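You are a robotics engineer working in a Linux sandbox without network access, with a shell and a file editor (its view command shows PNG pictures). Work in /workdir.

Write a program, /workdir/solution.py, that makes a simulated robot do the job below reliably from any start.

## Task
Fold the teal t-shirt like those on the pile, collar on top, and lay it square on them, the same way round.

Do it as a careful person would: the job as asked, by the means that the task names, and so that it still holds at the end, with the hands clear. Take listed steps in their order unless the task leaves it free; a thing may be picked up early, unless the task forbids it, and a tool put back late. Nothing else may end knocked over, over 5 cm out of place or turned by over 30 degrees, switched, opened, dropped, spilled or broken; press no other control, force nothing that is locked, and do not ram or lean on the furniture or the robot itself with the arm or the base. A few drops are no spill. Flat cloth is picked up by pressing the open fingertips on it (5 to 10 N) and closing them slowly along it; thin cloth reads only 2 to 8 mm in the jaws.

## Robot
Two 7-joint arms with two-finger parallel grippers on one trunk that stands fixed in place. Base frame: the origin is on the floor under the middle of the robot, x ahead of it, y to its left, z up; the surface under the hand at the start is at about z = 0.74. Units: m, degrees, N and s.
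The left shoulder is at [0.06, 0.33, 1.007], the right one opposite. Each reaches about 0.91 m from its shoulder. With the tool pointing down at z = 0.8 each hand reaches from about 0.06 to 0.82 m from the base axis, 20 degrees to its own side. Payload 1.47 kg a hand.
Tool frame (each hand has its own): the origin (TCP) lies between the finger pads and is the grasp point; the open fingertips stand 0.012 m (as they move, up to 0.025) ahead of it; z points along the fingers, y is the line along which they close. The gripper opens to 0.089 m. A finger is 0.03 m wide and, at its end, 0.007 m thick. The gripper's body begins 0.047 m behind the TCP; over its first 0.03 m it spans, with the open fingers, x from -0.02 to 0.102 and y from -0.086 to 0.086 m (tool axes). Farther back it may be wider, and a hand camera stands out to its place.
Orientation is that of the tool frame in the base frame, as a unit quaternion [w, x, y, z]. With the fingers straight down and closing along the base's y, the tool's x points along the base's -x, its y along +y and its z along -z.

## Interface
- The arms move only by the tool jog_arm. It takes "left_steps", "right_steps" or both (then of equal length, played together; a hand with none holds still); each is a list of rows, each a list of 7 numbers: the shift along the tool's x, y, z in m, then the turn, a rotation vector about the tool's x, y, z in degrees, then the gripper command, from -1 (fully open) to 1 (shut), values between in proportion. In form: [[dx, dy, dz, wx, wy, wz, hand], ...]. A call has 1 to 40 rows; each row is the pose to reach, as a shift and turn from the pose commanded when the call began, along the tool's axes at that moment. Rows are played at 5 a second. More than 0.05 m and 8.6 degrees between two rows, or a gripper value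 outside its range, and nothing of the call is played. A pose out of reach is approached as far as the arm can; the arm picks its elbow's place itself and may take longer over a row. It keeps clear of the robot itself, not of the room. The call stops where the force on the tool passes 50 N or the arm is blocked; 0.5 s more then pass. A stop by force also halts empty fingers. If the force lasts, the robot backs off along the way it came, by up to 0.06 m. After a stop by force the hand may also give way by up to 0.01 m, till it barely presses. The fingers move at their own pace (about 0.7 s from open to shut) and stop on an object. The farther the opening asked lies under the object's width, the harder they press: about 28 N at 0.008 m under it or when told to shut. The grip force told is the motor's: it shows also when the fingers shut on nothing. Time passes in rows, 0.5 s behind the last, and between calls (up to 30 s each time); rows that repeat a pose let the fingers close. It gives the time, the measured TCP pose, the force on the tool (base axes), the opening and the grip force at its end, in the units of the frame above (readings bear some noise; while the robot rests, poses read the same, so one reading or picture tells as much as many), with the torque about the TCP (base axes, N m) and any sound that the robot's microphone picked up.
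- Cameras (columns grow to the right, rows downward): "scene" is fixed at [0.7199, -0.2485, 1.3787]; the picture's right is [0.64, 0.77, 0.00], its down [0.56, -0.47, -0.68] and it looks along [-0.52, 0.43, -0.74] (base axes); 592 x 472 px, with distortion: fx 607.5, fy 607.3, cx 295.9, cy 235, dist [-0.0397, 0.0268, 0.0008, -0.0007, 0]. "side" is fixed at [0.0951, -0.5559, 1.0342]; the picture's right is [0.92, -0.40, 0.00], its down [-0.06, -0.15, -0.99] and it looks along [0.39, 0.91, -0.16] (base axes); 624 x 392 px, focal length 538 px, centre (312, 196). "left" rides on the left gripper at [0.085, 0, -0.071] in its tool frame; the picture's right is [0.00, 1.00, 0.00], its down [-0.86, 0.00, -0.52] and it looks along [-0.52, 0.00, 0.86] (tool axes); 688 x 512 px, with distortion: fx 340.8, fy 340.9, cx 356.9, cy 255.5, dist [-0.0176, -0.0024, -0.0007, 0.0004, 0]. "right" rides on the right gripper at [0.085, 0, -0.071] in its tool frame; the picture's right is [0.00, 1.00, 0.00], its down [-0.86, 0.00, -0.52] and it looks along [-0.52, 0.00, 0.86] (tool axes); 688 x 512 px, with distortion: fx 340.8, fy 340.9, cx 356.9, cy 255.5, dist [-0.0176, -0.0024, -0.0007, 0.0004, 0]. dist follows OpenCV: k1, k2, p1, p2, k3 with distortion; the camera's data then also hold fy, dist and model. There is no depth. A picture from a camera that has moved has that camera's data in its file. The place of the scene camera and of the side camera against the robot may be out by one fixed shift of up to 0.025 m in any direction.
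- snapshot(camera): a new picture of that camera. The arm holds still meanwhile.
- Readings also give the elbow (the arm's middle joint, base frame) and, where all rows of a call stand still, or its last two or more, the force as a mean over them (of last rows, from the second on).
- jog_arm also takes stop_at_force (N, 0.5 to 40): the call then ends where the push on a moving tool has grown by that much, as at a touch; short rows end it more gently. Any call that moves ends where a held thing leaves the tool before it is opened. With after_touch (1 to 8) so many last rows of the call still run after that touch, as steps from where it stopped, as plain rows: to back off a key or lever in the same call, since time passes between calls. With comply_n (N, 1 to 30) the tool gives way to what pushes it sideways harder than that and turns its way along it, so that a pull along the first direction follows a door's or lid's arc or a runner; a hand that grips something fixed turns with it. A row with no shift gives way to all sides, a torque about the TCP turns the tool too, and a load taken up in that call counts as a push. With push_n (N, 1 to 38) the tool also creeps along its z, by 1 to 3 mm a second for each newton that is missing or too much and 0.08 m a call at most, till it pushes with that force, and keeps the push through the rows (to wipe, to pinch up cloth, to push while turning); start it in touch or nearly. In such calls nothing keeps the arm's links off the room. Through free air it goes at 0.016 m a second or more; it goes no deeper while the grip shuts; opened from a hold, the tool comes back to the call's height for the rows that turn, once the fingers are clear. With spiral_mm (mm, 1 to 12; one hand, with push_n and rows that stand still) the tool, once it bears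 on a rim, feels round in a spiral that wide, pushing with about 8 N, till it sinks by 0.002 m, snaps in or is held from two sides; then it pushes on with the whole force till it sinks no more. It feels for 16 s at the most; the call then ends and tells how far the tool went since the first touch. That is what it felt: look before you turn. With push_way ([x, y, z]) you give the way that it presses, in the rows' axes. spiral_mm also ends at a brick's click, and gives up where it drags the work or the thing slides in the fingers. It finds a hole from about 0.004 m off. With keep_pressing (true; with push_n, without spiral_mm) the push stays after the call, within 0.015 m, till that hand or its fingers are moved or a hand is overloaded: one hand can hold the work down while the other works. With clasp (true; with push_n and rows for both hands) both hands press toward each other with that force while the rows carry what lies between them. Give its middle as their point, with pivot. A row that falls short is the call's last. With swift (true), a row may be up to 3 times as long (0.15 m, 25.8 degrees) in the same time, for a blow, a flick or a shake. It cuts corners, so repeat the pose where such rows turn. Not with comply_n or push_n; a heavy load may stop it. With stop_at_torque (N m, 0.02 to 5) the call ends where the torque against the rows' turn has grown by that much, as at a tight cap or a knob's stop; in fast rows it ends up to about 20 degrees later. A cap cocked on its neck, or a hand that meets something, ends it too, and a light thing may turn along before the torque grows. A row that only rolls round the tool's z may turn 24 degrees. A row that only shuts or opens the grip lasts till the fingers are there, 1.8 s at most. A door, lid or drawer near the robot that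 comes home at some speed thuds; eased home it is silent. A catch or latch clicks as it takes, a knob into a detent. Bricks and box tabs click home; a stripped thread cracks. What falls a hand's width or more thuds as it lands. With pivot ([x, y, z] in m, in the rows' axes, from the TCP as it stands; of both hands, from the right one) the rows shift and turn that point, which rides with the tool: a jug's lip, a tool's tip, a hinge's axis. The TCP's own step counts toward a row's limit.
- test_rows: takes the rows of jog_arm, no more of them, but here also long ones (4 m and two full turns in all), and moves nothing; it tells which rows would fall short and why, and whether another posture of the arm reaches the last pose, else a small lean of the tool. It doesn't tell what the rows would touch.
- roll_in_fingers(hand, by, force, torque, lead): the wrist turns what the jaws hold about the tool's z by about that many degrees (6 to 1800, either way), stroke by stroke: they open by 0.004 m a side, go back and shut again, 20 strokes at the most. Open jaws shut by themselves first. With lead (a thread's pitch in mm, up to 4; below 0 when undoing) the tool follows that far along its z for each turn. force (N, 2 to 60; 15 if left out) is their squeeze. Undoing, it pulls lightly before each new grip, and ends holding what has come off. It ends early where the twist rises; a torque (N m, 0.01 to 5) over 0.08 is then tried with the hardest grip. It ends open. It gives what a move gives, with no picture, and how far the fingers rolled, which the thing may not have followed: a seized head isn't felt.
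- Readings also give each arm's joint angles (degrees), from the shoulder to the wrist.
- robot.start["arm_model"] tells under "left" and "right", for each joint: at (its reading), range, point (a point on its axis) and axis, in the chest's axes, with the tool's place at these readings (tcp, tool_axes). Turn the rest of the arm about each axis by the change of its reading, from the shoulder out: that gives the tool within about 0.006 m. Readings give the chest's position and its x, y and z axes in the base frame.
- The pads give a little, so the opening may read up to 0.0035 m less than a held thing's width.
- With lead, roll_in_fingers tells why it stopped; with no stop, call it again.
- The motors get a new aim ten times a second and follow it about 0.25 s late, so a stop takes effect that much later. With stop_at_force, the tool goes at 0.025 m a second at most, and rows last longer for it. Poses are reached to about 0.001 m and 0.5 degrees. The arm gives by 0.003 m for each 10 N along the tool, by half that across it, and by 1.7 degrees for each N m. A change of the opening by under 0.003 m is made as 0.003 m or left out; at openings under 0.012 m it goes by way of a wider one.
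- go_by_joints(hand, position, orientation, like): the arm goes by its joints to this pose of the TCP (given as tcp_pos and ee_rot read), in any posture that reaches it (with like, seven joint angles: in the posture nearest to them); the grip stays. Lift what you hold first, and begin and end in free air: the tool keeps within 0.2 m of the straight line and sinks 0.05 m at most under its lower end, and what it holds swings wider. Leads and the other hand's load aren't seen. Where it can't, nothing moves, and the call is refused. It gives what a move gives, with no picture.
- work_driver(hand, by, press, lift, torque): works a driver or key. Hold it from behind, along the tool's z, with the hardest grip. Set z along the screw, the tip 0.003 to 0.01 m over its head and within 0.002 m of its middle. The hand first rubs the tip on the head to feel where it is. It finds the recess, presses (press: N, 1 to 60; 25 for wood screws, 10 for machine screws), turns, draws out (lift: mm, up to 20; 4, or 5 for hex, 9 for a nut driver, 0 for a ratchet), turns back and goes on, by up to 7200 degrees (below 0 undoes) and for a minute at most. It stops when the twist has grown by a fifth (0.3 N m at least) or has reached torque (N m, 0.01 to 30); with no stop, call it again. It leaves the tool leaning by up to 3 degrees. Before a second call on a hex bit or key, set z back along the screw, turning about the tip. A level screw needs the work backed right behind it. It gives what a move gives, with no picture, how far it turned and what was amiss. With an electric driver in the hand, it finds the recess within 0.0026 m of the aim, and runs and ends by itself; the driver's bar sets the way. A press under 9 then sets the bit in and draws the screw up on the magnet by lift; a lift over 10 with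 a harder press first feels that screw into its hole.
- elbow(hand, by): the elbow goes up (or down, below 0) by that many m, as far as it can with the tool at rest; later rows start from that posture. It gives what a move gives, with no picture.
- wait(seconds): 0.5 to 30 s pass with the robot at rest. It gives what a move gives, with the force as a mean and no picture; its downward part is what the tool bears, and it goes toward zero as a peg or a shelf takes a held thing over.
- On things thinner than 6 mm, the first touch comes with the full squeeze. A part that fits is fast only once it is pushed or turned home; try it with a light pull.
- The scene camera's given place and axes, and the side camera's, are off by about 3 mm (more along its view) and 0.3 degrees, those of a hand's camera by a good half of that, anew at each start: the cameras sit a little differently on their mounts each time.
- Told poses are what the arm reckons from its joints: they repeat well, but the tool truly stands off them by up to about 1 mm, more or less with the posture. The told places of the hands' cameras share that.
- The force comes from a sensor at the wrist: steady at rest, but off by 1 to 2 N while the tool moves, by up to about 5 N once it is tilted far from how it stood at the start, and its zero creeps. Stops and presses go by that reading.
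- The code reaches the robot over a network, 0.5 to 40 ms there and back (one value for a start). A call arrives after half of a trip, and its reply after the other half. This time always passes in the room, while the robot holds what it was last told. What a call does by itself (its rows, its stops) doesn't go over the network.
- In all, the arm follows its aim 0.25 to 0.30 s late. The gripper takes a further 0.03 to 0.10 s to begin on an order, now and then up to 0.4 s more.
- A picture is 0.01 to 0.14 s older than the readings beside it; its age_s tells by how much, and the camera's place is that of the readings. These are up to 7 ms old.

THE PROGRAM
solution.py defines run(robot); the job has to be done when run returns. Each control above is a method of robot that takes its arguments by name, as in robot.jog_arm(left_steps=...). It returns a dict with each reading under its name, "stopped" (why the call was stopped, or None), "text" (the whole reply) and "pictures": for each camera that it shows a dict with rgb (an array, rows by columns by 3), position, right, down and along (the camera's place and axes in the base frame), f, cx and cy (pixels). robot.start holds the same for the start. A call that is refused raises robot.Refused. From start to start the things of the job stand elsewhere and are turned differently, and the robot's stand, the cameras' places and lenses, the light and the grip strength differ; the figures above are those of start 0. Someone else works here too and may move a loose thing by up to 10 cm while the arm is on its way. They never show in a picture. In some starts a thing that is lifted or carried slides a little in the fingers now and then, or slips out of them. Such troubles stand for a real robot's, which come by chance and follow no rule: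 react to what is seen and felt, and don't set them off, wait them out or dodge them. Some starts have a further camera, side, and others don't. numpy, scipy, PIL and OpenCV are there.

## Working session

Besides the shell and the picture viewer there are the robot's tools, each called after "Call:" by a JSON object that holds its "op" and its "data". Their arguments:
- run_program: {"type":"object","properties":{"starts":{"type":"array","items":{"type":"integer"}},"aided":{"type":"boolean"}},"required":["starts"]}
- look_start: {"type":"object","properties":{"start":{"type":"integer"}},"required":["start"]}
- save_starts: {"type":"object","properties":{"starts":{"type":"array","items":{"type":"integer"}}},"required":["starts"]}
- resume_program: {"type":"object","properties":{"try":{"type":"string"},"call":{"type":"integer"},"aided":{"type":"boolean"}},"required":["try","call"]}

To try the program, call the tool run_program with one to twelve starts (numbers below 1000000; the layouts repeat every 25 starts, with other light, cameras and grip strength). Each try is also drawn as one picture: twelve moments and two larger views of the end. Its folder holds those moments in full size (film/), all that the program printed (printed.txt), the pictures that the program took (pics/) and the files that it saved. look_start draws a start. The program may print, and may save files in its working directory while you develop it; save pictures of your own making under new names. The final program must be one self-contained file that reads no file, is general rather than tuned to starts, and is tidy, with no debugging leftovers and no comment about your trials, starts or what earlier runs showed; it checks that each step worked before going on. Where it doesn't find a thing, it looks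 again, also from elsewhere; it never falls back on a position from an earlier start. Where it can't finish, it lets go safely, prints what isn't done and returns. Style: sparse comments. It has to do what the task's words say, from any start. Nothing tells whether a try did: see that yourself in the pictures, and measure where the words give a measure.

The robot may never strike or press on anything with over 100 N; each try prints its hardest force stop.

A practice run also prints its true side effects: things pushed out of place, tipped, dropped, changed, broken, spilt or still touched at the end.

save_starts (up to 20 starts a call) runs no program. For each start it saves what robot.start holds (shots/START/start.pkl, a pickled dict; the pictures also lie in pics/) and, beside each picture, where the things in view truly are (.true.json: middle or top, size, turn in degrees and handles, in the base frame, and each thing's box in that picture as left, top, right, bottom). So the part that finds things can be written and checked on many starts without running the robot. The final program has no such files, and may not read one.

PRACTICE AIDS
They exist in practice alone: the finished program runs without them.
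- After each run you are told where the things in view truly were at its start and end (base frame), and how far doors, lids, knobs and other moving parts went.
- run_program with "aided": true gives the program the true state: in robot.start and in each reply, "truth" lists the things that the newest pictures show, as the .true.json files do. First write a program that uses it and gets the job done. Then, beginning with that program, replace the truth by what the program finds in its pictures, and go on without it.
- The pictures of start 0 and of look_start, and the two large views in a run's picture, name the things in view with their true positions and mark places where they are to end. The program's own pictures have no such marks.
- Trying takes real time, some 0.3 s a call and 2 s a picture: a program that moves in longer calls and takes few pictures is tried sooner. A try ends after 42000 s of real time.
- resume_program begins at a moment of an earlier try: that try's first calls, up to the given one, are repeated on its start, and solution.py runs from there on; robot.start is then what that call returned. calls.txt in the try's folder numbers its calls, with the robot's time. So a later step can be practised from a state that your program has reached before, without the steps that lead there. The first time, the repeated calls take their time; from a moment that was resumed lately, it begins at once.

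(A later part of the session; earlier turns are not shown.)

View /workdir/my/all_scene.png

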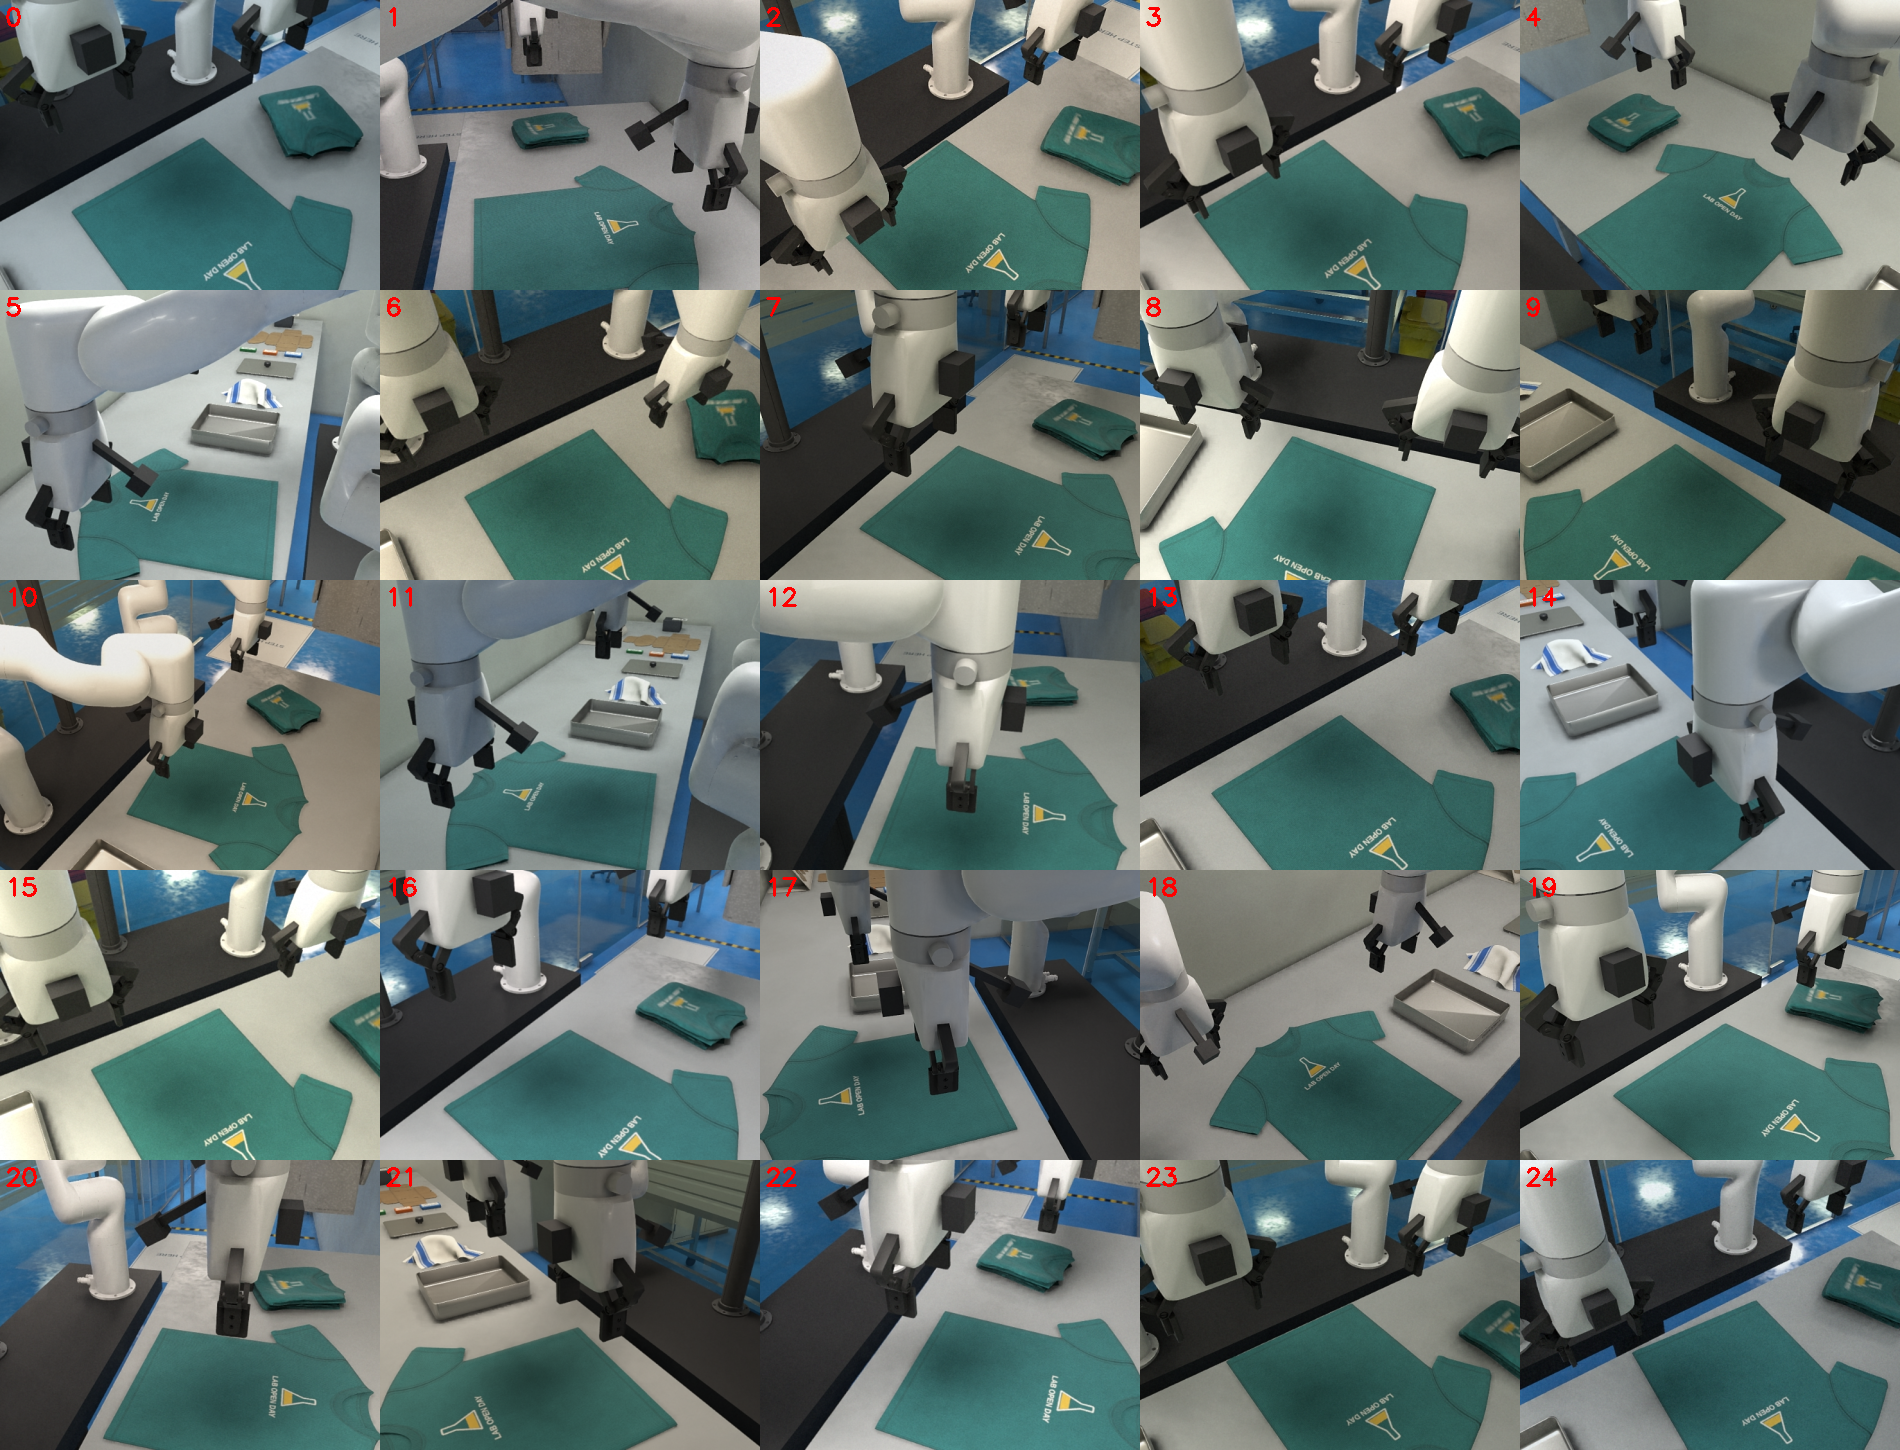

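View /workdir/my/all_left.png

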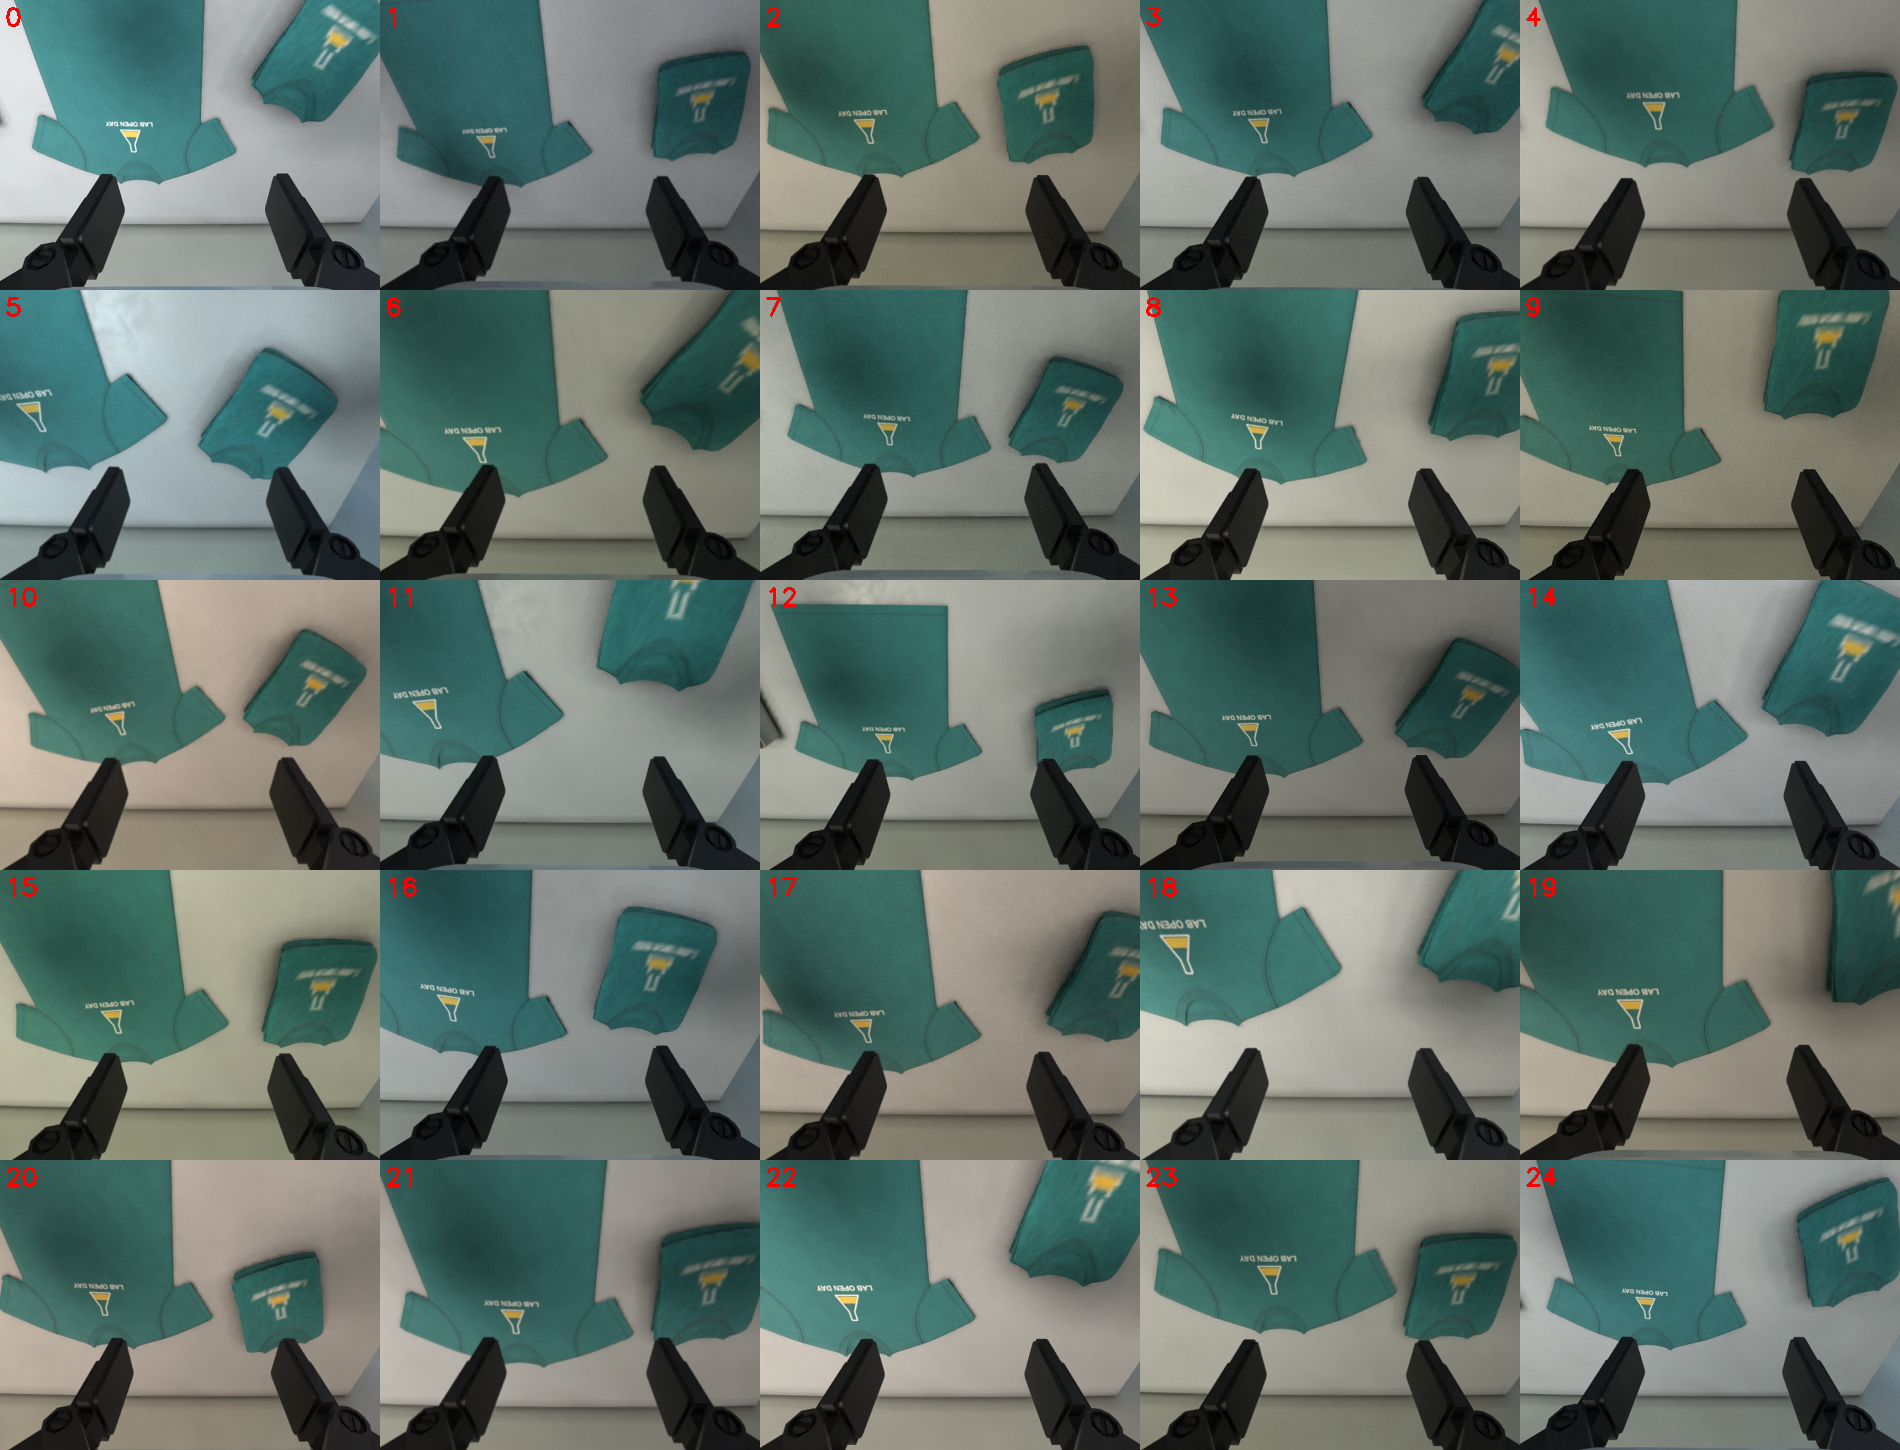

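```bash
mkdir -p /workdir/dev; cd /workdir; cat > dev/lib.py <<'EOF'
import numpy as np, cv2, time
from scipy.spatial.transform import Rotation as Rot, Slerp

HANDS = ('left', 'right')
OPEN = 0.089

def down(yaw=0.0, lean=(0, 0, 0)):
    return Rot.from_rotvec(np.radians(lean)) * Rot.from_euler('z', yaw, degrees=True) * Rot.from_quat([0, 1, 0, 0])

def grip_cmd(w):
    return float(np.clip(1 - 2 * w / OPEN, -1, 1))

class Arms:
    def __init__(s, robot):
        s.robot = robot
        s.r = robot.start
        s.w = {h: (s.r[h + '_opening'] if s.r[h + '_opening'] > 0.012 else 0.0) for h in HANDS}
    def pos(s, h):
        return np.array(s.r[h + '_tcp_pos'], float)
    def rot(s, h):
        w, x, y, z = s.r[h + '_ee_rot']
        return Rot.from_quat([x, y, z, w])
    def rows(s, h, poses):
        p0, r0 = s.pos(h), s.rot(h).inv()
        return [[*map(float, r0.apply(p - p0)), *map(float, np.degrees((r0 * r).as_rotvec())), grip_cmd(w)] for p, r, w in poses]
    def play(s, paths, **kw):
        n = len(next(iter(paths.values())))
        for i in range(0, n, 40):
            s.r = s.robot.jog_arm(**{h + '_steps': s.rows(h, p[i:i + 40]) for h, p in paths.items()}, **kw)
            for h, p in paths.items():
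                s.w[h] = p[i:i + 40][-1][2]
            if s.r['stopped']:
                print('STOPPED', s.r['stopped'])
                break
        return s.r
    def plan(s, way, step=0.04, turn=7.5):
        """way: {hand: [(pos, rot, width), ...]} equal lengths; None keeps the value."""
        cur = {h: (s.pos(h), s.rot(h), s.w[h]) for h in way}
        out = {h: [] for h in way}
        for k in range(len(next(iter(way.values())))):
            nxt, n = {}, 1
            for h in way:
                p, r, w = (tuple(way[h][k]) + (None, None))[:3]
                p0, r0, w0 = cur[h]
                nxt[h] = (p0 if p is None else np.array(p, float), r0 if r is None else r, w0 if w is None else w)
                n = max(n, int(np.ceil(np.linalg.norm(nxt[h][0] - p0) / step)), int(np.ceil(np.degrees((r0.inv() * nxt[h][1]).magnitude()) / turn)))
            for h in way:
                (p0, r0, w0), (p1, r1, w1) = cur[h], nxt[h]
                rv = (r0.inv() * r1).as_rotvec()
                for t in np.arange(1, n + 1) / n:
                    out[h].append((p0 + t * (p1 - p0), r0 * Rot.from_rotvec(t * rv), w0 + t * (w1 - w0)))
            cur = nxt
        return out
    def go(s, way, step=0.04, turn=7.5, **kw):
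        return s.play(s.plan(way, step, turn), **kw)
    def say(s, tag):
        r = s.r
        print(tag, 't=%.1f' % r['clock'], *['| %s %s F%s o%.4f g%.0f' % (h[0], np.round(s.pos(h), 4), np.round(r[h + '_force'], 1), r[h + '_opening'], r[h + '_finger_force']) for h in HANDS], flush=True)
    def snap(s, *cams):
        out = []
        for c in cams:
            out.append(s.robot.snapshot(camera=c)['pictures'][c])
        return out
EOF
cat > dev/mk.sh <<'EOF'
#!/bin/bash
cd /workdir; cat "$@" > solution.py
EOF
chmod +x dev/mk.sh
cat > dev/e1.py <<'EOF'

def run(robot):
    a = Arms(robot)
    T = robot.start['truth']
    print(T)
    t0 = time.time()
    a.go({'left': [((0.42, 0.39, 0.98), down(-25))], 'right': [((0.55, -0.05, 1.15), down(0))]})
    print(a.r['text']); print(list(a.r['pictures']), time.time() - t0)
    a.snap('left', 'right')
    a.go({'left': [((0.62, 0.30, 0.86), down(-25, (0, 0, 0)) * Rot.from_euler('y', 0, degrees=True))]})
    a.go({'left': [((0.52, 0.33, 0.90), down(155 - 360 + 180 ) * Rot.from_euler('y', 25, degrees=True))]})
    a.snap('left')
    a.go({'left': [((0.30, 0.14, 0.90), down(0), 0.05)], 'right': [((0.30, -0.12, 0.90), down(0), 0.05)]})
    a.go({'left': [((0.30, 0.14, 0.785),)], 'right': [((0.30, -0.12, 0.785),)]})
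    a.say('above')
    a.snap('left')
    for h in HANDS:
        p = a.pos(h)
        a.go({h: [(p - (0, 0, 0.035),)]}, step=0.003, stop_at_force=3)
        a.say('touch')
        print(a.r['text'])
    a.snap('left')
    paths = {h: [(a.pos(h), a.rot(h), w) for w in list(np.linspace(0.05, 0, 12)) + [0, 0]] for h in HANDS}
    a.play(paths, push_n=7)
    print(a.r['text'])
    a.say('pinched')
    a.snap('left', 'side')
    a.go({h: [(a.pos(h) + (0.03, 0, 0.12),)] for h in HANDS}, step=0.02)
    a.say('lifted')
    a.snap('left', 'side', 'scene')
    print(a.r.get('truth'))
    a.go({h: [(a.pos(h) + (0.15, 0, 0.40),)] for h in HANDS}, step=0.03)
    a.say('lifted')
    a.snap('left', 'side', 'scene')
    print(time.time() - t0)
EOF
dev/mk.sh dev/lib.py dev/e1.py
```

```text
(no output)
```

Call:
{"op": "run_program", "data": {"starts": [0], "aided": true}}

```text
start 0: the program ran to its end; ended at 34 s after 23 calls; force stops 0; side effects: lab tee is still touched; picture: runs/003_start0/film.png
truly, at the start (base frame, m): teal t-shirt middle [0.502, 0.006, 0.742], its own corners (two of the hem, then the upper outer ends) [[0.274, 0.177, 0.742], [0.267, -0.156, 0.742], [0.611, -0.249, 0.743], [0.622, 0.255, 0.743]], the middle of its top edge [0.705, 0.001, 0.742], 100% lying open; folded teal t-shirt middle [0.401, 0.39, 0.771], turned -115.0 degrees; folded teal t-shirt middle [0.4, 0.399, 0.75], turned -117.0 degrees; steriliser tin middle [0.413, -0.405, 0.765], turned -90.0 degrees
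truly, at the end (base frame, m): teal t-shirt middle [0.504, 0.019, 1.076], its own corners (two of the hem, then the upper outer ends) [[0.459, 0.15, 1.25], [0.449, -0.125, 1.24], [0.474, -0.134, 0.936], [0.475, 0.18, 0.948]], the middle of its top edge [0.505, 0.027, 0.876], 19% lying open
3.6, 159.7, -1.3, 21.9, -138.0]
right_elbow: [0.095, -0.302, 1.301]
right joints allow a turn about the tool's z of: [310.0, -30.0]
chest position: [-0.0, -0.0, 1.0072]
chest axes: [[1.0, 0.0, 0.0], [0.0, 1.0, 0.0], [0.0, 0.0, 1.0]]
stopped in row 9 (right hand): the force on the tool changed by as much as was asked; the commanded pose now lies on the row's line, as far along as the tool got
clock: 27.0
left_tcp_pos: [0.3014, 0.1362, 0.7673]
left_ee_rot: [0.001, 0.002, 1.0, -0.003]
left_force: [0.0, -4.7, 6.5]
left_mean force: [-0.18, -3.53, 6.83]
left_torque: [-0.12, 0.01, 0.0]
left_opening: 0.0059
left_finger_force: 7.8
left_joint angles: [116.9, -25.5, -88.3, 158.3, -51.3, 33.1, -105.2]
left_elbow: [0.163, 0.417, 1.272]
right_tcp_pos: [0.3014, -0.1169, 0.767]
right_ee_rot: [0.004, -0.003, 1.0, 0.003]
right_force: [-0.4, 3.2, 7.8]
right_mean force: [-0.15, 3.08, 6.97]
right_torque: [0.15, 0.04, -0.02]
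right_opening: 0.0073
right_finger_force: 7.8
right_joint angles: [54.4, -1.8, -13.3, 159.7, -0.9, 21.5, -138.2]
right_elbow: [0.0939, -0.3032, 1.3008]
left joints allow a turn about the tool's z of: [80.0, -310.0]
right joints allow a turn about the tool's z of: [310.0, -30.0]
chest position: [-0.0001, -0.0, 1.0072]
chest axes: [[1.0, 0.0, 0.0002], [0.0, 1.0, 0.0], [-0.0002, 0.0, 1.0]]
pinched t=27.0 | l [0.3014 0.1362 0.7673] F[ 0.  -4.7  6.5] o0.0059 g8 | r [ 0.3014 -0.1169  0.767 ] F[-0.4  3.2  7.8] o0.0073 g8
lifted t=29.0 | l [0.33   0.1365 0.884 ] F[-0.4 -4.8 -0.1] o0.0039 g28 | r [ 0.3308 -0.117   0.8834] F[-0.4  5.4 -0.3] o0.0073 g7
[{'name': 'teal t-shirt', 'centre': [0.489, 0.008, 0.773], 'corners': [[0.301, -0.127, 0.849], [0.584, -0.245, 0.743], [0.599, 0.256, 0.743], [0.309, 0.151, 0.852]], 'top_z': 0.874, 'own_corners': [[0.309, 0.151, 0.852], [0.301, -0.127, 0.849], [0.584, -0.245, 0.743], [0.599, 0.256, 0.743]], 'lies_open': 0.91, 'neck': [0.679, 0.003, 0.742]}, {'name': 'folded teal t-shirt', 'centre': [0.401, 0.39, 0.771], 'size': [0.189, 0.229, 0.021], 'yaw': -115.0, 'tilt': 0, 'foot_top_z': [0.761, 0.782]}, {'name': 'folded teal t-shirt', 'centre': [0.4, 0.399, 0.75], 'size': [0.189, 0.229, 0.021], 'yaw': -117.0, 'tilt': 0, 'foot_top_z': [0.738, 0.762]}, {'name': 'steriliser tin', 'centre': [0.413, -0.405, 0.765], 'size': [0.2, 0.245, 0.05], 'yaw': -90.0, 'tilt': 0, 'foot_top_z': [0.74, 0.79]}]
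lifted t=34.0 | l [0.4795 0.1357 1.2821] F[-0.2 -4.6 -1. ] o0.0039 g28 | r [ 0.4794 -0.1144  1.2752] F[0.3 4.2 0. ] o0.0067 g7
201.910240650177
```

```bash
cd /workdir; ls runs/003_start0 runs/003_start0/*/; cat runs/003_start0/calls.txt; cut -c1-260 runs/003_start0/printed.txt | head -90
```

```text
runs/003_start0:
calls.txt
film
film.png
pics
printed.txt
solution.py

runs/003_start0/film/:
00_0s.png
01_7s.png
02_7s.png
03_14s.png
04_14s.png
05_27s.png
06_27s.png
07_29s.png
08_29s.png
09_34s.png
10_34s.png
11_34s.png

runs/003_start0/pics/:
000_left.json
000_left.png
000_right.json
000_right.png
000_scene.json
000_scene.png
000_side.json
000_side.png
002_left.json
002_left.png
003_right.json
003_right.png
007_left.json
007_left.png
010_left.json
010_left.png
014_left.json
014_left.png
017_left.json
017_left.png
018_side.json
018_side.png
020_left.json
020_left.png
021_side.json
021_side.png
022_scene.json
022_scene.png
024_left.json
024_left.png
025_side.json
025_side.png
026_scene.json
026_scene.png
1 2.0 s jog_arm
2 2.0 s snapshot
3 2.1 s snapshot
4 4.9 s jog_arm
5 7.1 s jog_arm
6 7.1 s snapshot
7 10.5 s jog_arm
8 11.8 s jog_arm
9 11.8 s snapshot
10 14.2 s jog_arm
11 16.6 s jog_arm
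12 16.6 s snapshot
13 27.0 s jog_arm
14 27.0 s snapshot
15 27.1 s snapshot
16 29.0 s jog_arm
17 29.1 s snapshot
18 29.1 s snapshot
19 29.1 s snapshot
20 34.0 s jog_arm
21 34.0 s snapshot
22 34.1 s snapshot
23 34.1 s snapshot
[{'name': 'teal t-shirt', 'centre': [0.502, 0.006, 0.742], 'corners': [[0.267, -0.156, 0.742], [0.611, -0.249, 0.743], [0.622, 0.255, 0.743], [0.274, 0.177, 0.742]], 'top_z': 0.749, 'own_corners': [[0.274, 0.177, 0.742], [0.267, -0.156, 0.742], [0.611, -0.249,
clock: 2.0
left_tcp_pos: [0.4201, 0.3892, 0.9796]
left_ee_rot: [-0.001, 0.217, 0.976, -0.002]
left_force: [0.0, -0.5, 0.2]
left_torque: [0.06, -0.03, 0.01]
left_opening: 0.0888
left_finger_force: 0.0
left_joint angles: [70.1, -53.7, -59.6, 131.7, -44.1, 84.9, -175.3]
left_elbow: [0.0268, 0.553, 1.2019]
right_tcp_pos: [0.5507, -0.0504, 1.1499]
right_ee_rot: [0.0, 0.001, 1.0, -0.001]
right_force: [0.5, 0.0, 0.8]
right_torque: [-0.01, 0.07, -0.02]
right_opening: 0.0888
right_finger_force: 0.1
right_joint angles: [41.7, 25.4, -19.8, 53.8, 8.5, 102.1, -154.5]
right_elbow: [0.1991, -0.2301, 1.2509]
left joints allow a turn about the tool's z of: [20.0, -360.0]
right joints allow a turn about the tool's z of: [340.0, -20.0]
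chest position: [0.0001, -0.0, 1.0072]
chest axes: [[1.0, 0.0, -0.0001], [0.0, 1.0, 0.0001], [0.0001, -0.0001, 1.0]]
[] 1.2080729007720947
above t=11.8 | l [0.3006 0.139  0.7857] F[-0.3 -0.2  0.3] o0.0501 g0 | r [ 0.2999 -0.1199  0.785 ] F[ 0.  -0.2  0.7] o0.0501 g0
STOPPED stopped in row 9 (left hand): the force on the tool changed by as much as was asked; the commanded pose now lies on the row's line, as far along as the tool got
touch t=14.2 | l [0.3009 0.1387 0.7655] F[-0.5  0.4  2.2] o0.0501 g0 | r [ 0.2998 -0.1199  0.7851] F[-0.3 -0.1  0.7] o0.0501 g0
clock: 14.2
left_tcp_pos: [0.3009, 0.1387, 0.7655]
left_ee_rot: [0.001, 0.001, 1.0, 0.002]
left_force: [-0.5, 0.4, 2.2]
left_torque: [-0.06, -0.06, 0.0]
left_opening: 0.0501
left_finger_force: 0.2
left_joint angles: [117.4, -25.2, -88.7, 158.3, -51.3, 33.3, -105.0]
left_elbow: [0.1639, 0.4159, 1.2728]
right_tcp_pos: [0.2998, -0.1199, 0.7851]
right_ee_rot: [0.0, -0.002, 1.0, -0.002]
right_force: [-0.3, -0.1, 0.7]
right_torque: [0.01, -0.04, 0.0]
right_opening: 0.0501
right_finger_force: 0.0
right_joint angles: [54.3, -6.3, -13.6, 159.5, -3.6, 26.7, -136.3]
right_elbow: [0.081, -0.322, 1.3041]
left joints allow a turn about the tool's z of: [80.0, -310.0]
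chest position: [-0.0, -0.0, 1.0072]
chest axes: [[1.0, 0.0, 0.0], [0.0, 1.0, 0.0], [0.0, 0.0, 1.0]]
stopped in row 9 (left hand): the force on the tool changed by as much as was asked; the commanded pose now lies on the row's line, as far along as the tool got
STOPPED stopped in row 9 (right hand): the force on the tool changed by as much as was asked; the commanded pose now lies on the row's line, as far along as the tool got
touch t=16.6 | l [0.3002 0.1395 0.766 ] F[ 0.  -0.2  0.9] o0.0501 g1 | r [ 0.3008 -0.1195  0.7654] F[ 0.2 -0.6  2. ] o0.0501 g0
clock: 16.6
left_tcp_pos: [0.3002, 0.1395, 0.766]
left_ee_rot: [0.001, 0.001, 1.0, 0.002]
left_force: [0.0, -0.2, 0.9]
left_torque: [-0.01, -0.04, 0.02]
left_opening: 0.0501
left_finger_force: 0.6
left_joint angles: [116.9, -25.3, -88.2, 158.5, -51.3, 33.5, -105.0]
left_elbow: [0.163, 0.417, 1.2729]
right_tcp_pos: [0.3008, -0.1195, 0.7654]
right_ee_rot: [0.0, -0.002, 1.0, -0.001]
right_force: [0.2, -0.6, 2.0]
right_torque: [0.09, 0.02, -0.02]
right_opening: 0.0501
right_finger_force: 0.1
right_joint angles: [54.6, -1.6, -13.6, 159.7, -1.3, 21.9, -138.0]
right_elbow: [0.095, -0.302, 1.301]
right joints allow a turn about the tool's z of: [310.0, -30.0]
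chest position: [-0.0, -0.0, 1.0072]
chest axes: [[1.0, 0.0, 0.0], [0.0, 1.0, 0.0], [0.0, 0.0, 1.0]]
stopped in row 9 (right hand): the force on the tool changed by as much as was asked; the commanded pose now lies on the row's line, as far along as the tool got
clock: 27.0
left_tcp_pos: [0.3014, 0.1362, 0.7673]
left_ee_rot: [0.001, 0.002, 1.0, -0.003]
left_force: [0.0, -4.7, 6.5]
left_mean force: [-0.18, -3.53, 6.83]
left_torque: [-0.12, 0.01, 0.0]
left_opening: 0.0059
left_finger_force: 7.8
left_joint angles: [116.9, -25.5, -88.3, 158.3, -51.3, 33.1, -105.2]
left_elbow: [0.163, 0.417, 1.272]
right_tcp_pos: [0.3014, -0.1169, 0.767]
right_ee_rot: [0.004, -0.003, 1.0, 0.003]
right_force: [-0.4, 3.2, 7.8]
right_mean force: [-0.15, 3.08, 6.97]
right_torque: [0.15, 0.04, -0.02]
right_opening: 0.0073
right_finger_force: 7.8
right_joint angles: [54.4, -1.8, -13.3, 159.7, -0.9, 21.5, -138.2]
right_elbow: [0.0939, -0.3032, 1.3008]
left joints allow a turn about the tool's z of: [80.0, -310.0]
```

View /workdir/runs/003_start0/film.png

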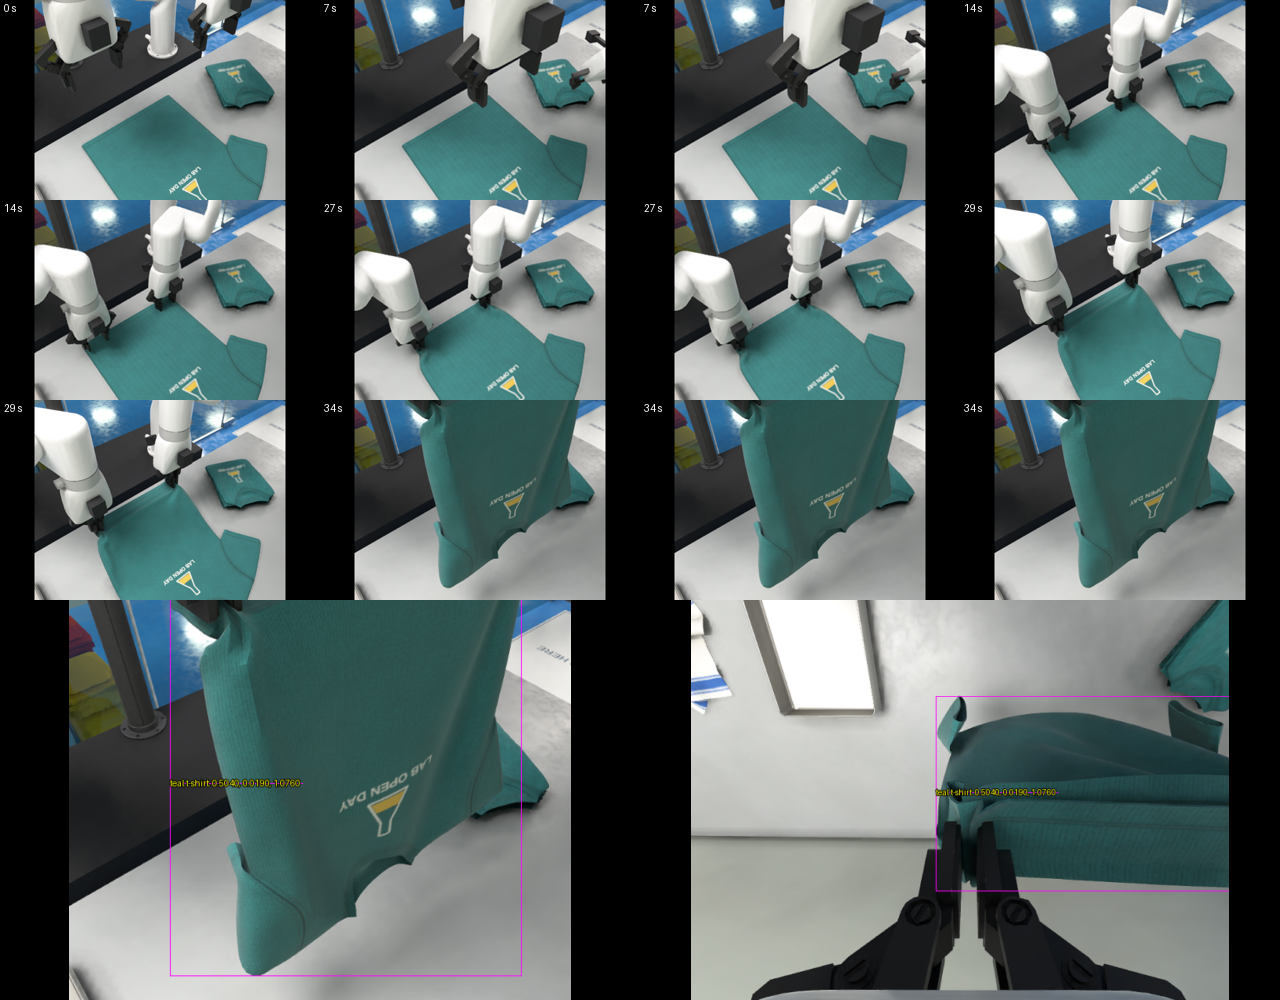

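```bash
cd /workdir; cat > dev/sheet.py <<'EOF'
import sys,cv2,numpy as np,glob,os
def sheet(files,out,cols=3,w=640):
    ims=[]
    for f in files:
        im=cv2.imread(f); h=int(w*0.75)
        s=min(w/im.shape[1],h/im.shape[0]); im=cv2.resize(im,None,fx=s,fy=s,interpolation=cv2.INTER_AREA)
        c=np.zeros((h,w,3),np.uint8); c[:im.shape[0],:im.shape[1]]=im[:h,:w]
        cv2.putText(c,os.path.basename(f)[:-4],(5,20),0,0.6,(0,0,255),2); ims.append(c)
    while len(ims)%cols: ims.append(np.zeros_like(ims[0]))
    cv2.imwrite(out,np.vstack([np.hstack(ims[i:i+cols]) for i in range(0,len(ims),cols)]))
if __name__=='__main__':
    sheet(sys.argv[4:],sys.argv[1],int(sys.argv[2]),int(sys.argv[3]))
EOF
cd runs/003_start0/pics; python3 /workdir/dev/sheet.py /workdir/my/s.png 3 640 002_left.png 003_right.png 007_left.png 014_left.png 017_left.png 018_side.png 020_left.png 021_side.png 025_side.png
```

```text
(no output)
```

View /workdir/my/s.png

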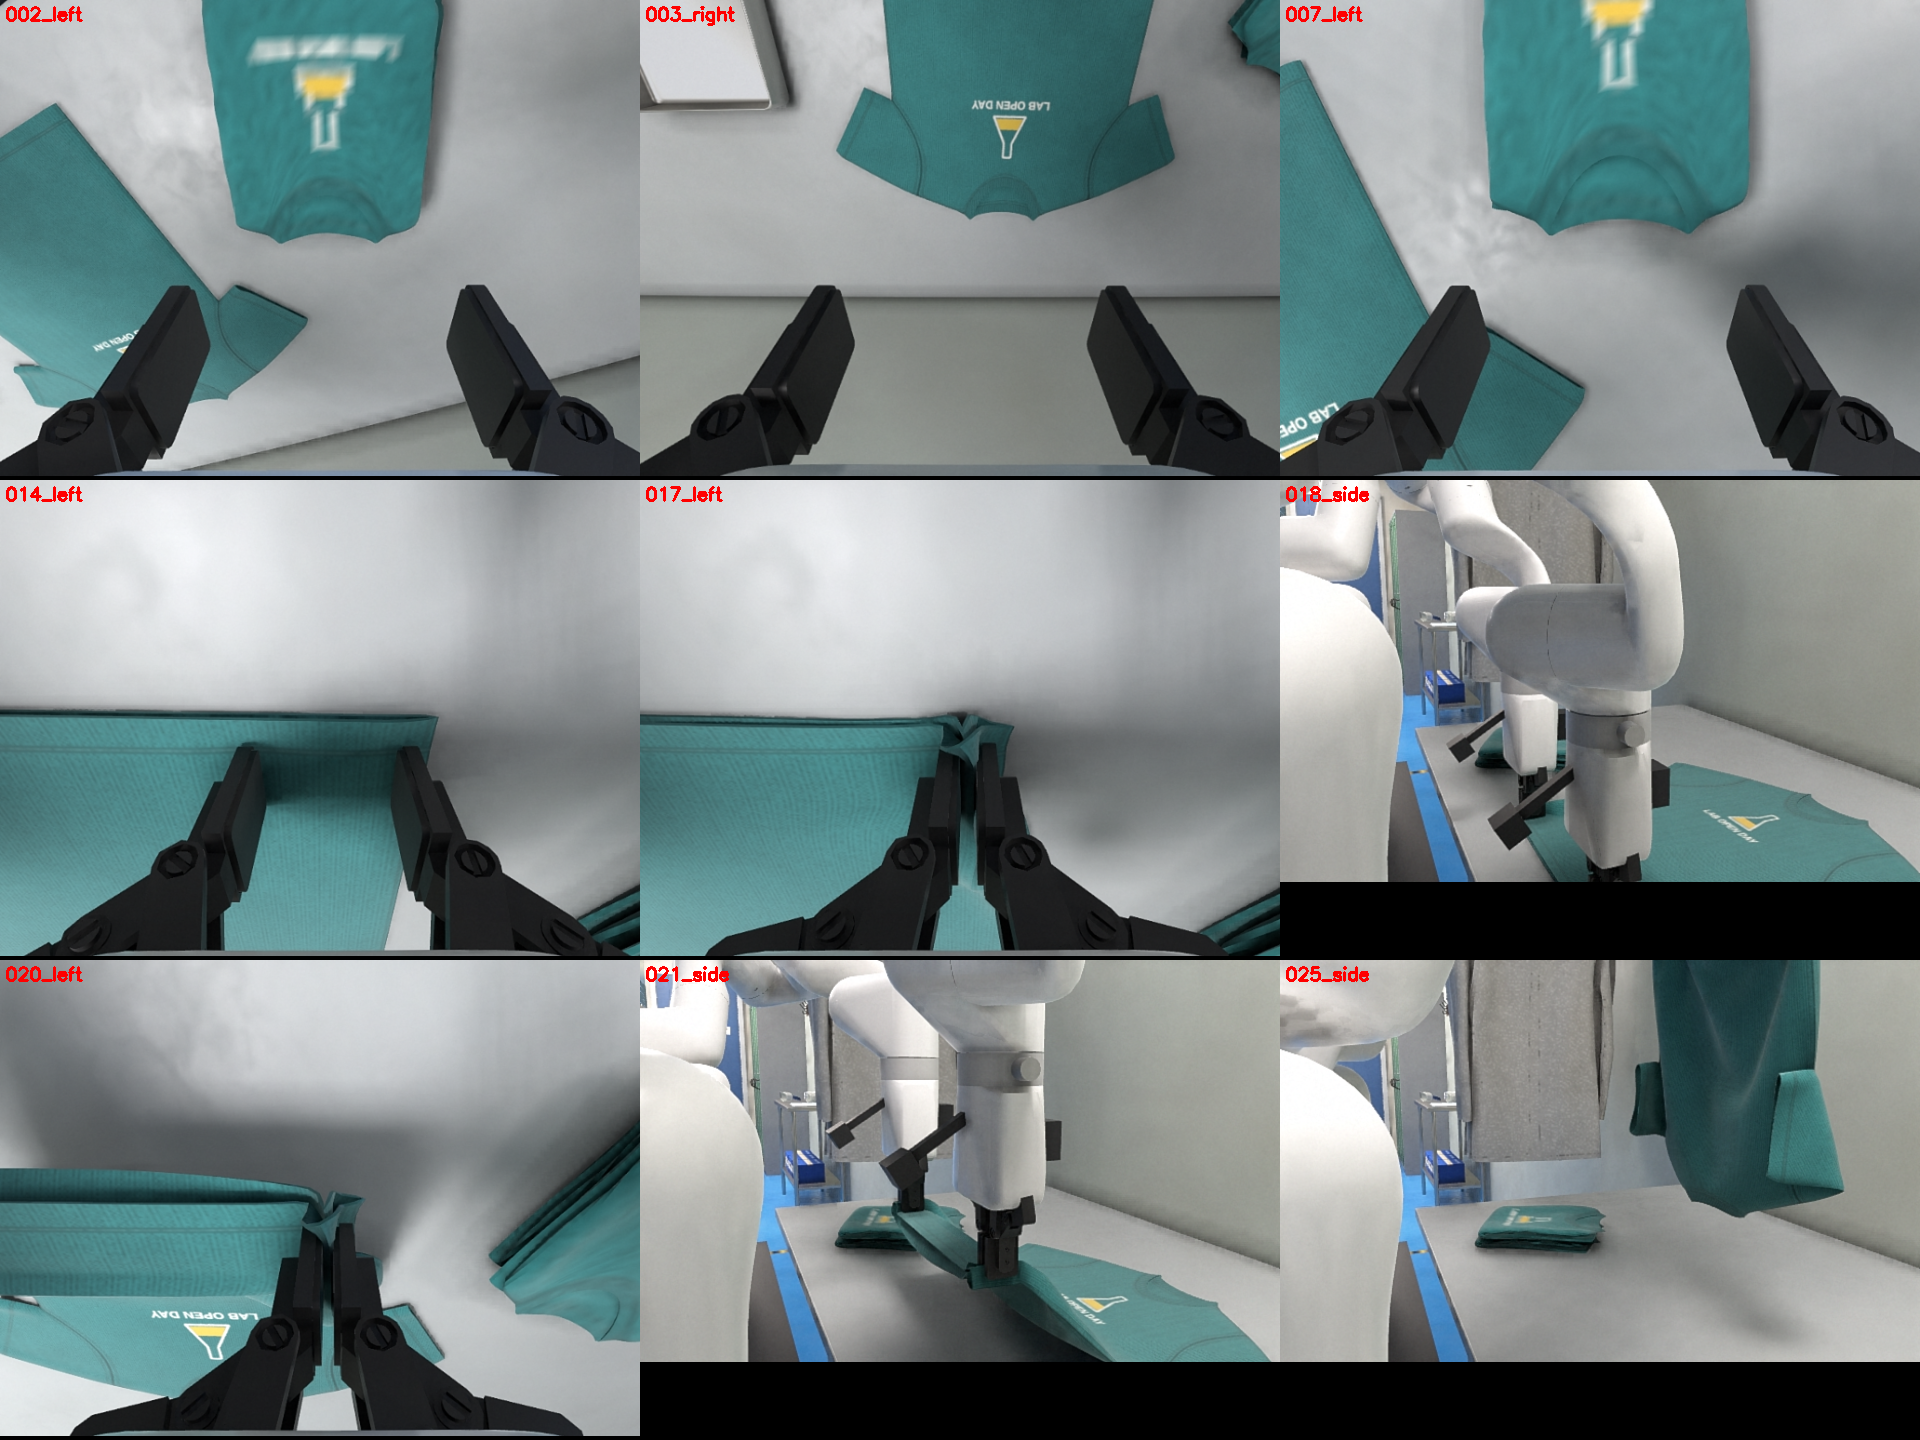

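```bash
cd /workdir; cat > dev/vis.py <<'EOF'

RES = 0.002
X0, X1, Y0, Y1 = 0.10, 0.96, -0.60, 0.86
GX, GY = np.meshgrid(np.arange(X1, X0, -RES), np.arange(Y1, Y0, -RES), indexing='ij')

def project(pic, pts):
    d = np.asarray(pts, float) - pic['position']
    z = d @ np.asarray(pic['along'])
    ok = z > 0.02
    z = np.where(ok, z, 1.0)
    x, y = d @ np.asarray(pic['right']) / z, d @ np.asarray(pic['down']) / z
    r2 = x * x + y * y
    ok &= r2 < 2.5
    k1, k2, p1, p2, k3 = pic.get('dist', np.zeros(5))
    g = 1 + r2 * (k1 + r2 * (k2 + r2 * k3))
    u = pic['cx'] + pic['f'] * (x * g + 2 * p1 * x * y + p2 * (r2 + 2 * x * x))
    v = pic['cy'] + pic.get('fy', pic['f']) * (y * g + p1 * (r2 + 2 * y * y) + 2 * p2 * x * y)
    return np.where(ok, u, -1e4), np.where(ok, v, -1e4)

def top_view(pic, img, z):
    u, v = project(pic, np.dstack([GX, GY, np.full_like(GX, z)]))
    return cv2.remap(img, u.astype(np.float32), v.astype(np.float32), cv2.INTER_LINEAR, borderValue=0)
EOF
cat > dev/off.py <<'EOF'
import pickle, json, glob, sys, os
exec(open('/workdir/dev/lib.py').read()); exec(open('/workdir/dev/vis.py').read())
def start(s): return pickle.load(open(f'/workdir/shots/{s}/start.pkl','rb'))
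def truth(s):
    out={}
    for f in glob.glob(f'/workdir/shots/{s}/pics/*.true.json'):
        for t in json.load(open(f))['things']:
            out[t['name']+('' if 'folded' not in t['name'] else str(t['centre'][2]))]=t
    return out
def loadpic(f):
    p={k:(np.array(v) if isinstance(v,list) else v) for k,v in json.load(open(f[:-4]+'.json')).items()}
    p['rgb']=np.ascontiguousarray(cv2.imread(f)[:,:,::-1]); return p
EOF
python3 - <<'EOF'
exec(open('/workdir/dev/off.py').read())
d=start(0)
a=top_view(d['pictures']['right'],d['pictures']['right']['rgb'],0.743)
p=loadpic('runs/003_start0/pics/002_left.png')
b=top_view(p,p['rgb'],0.782)
ims=[]
for im in (a,b):
    im=cv2.resize(im,None,fx=2,fy=2)[:,:,::-1].copy()
    for x in np.arange(0.1,0.96,0.1):
        r=int((X1-x)/RES*2); cv2.line(im,(0,r),(im.shape[1],r),(0,0,255),1); cv2.putText(im,'%.1f'%x,(0,r),0,0.5,(0,255,255))
    for y in np.arange(-0.5,0.86,0.1):
        c=int((Y1-y)/RES*2); cv2.line(im,(c,0),(c,im.shape[0]),(0,0,255),1); cv2.putText(im,'%.1f'%y,(c,15),0,0.5,(0,255,255))
    ims.append(im)
cv2.imwrite('my/s.png',np.vstack([ims[0][:800],ims[1][200:800]]))
EOF
```

```text
(no output)
```

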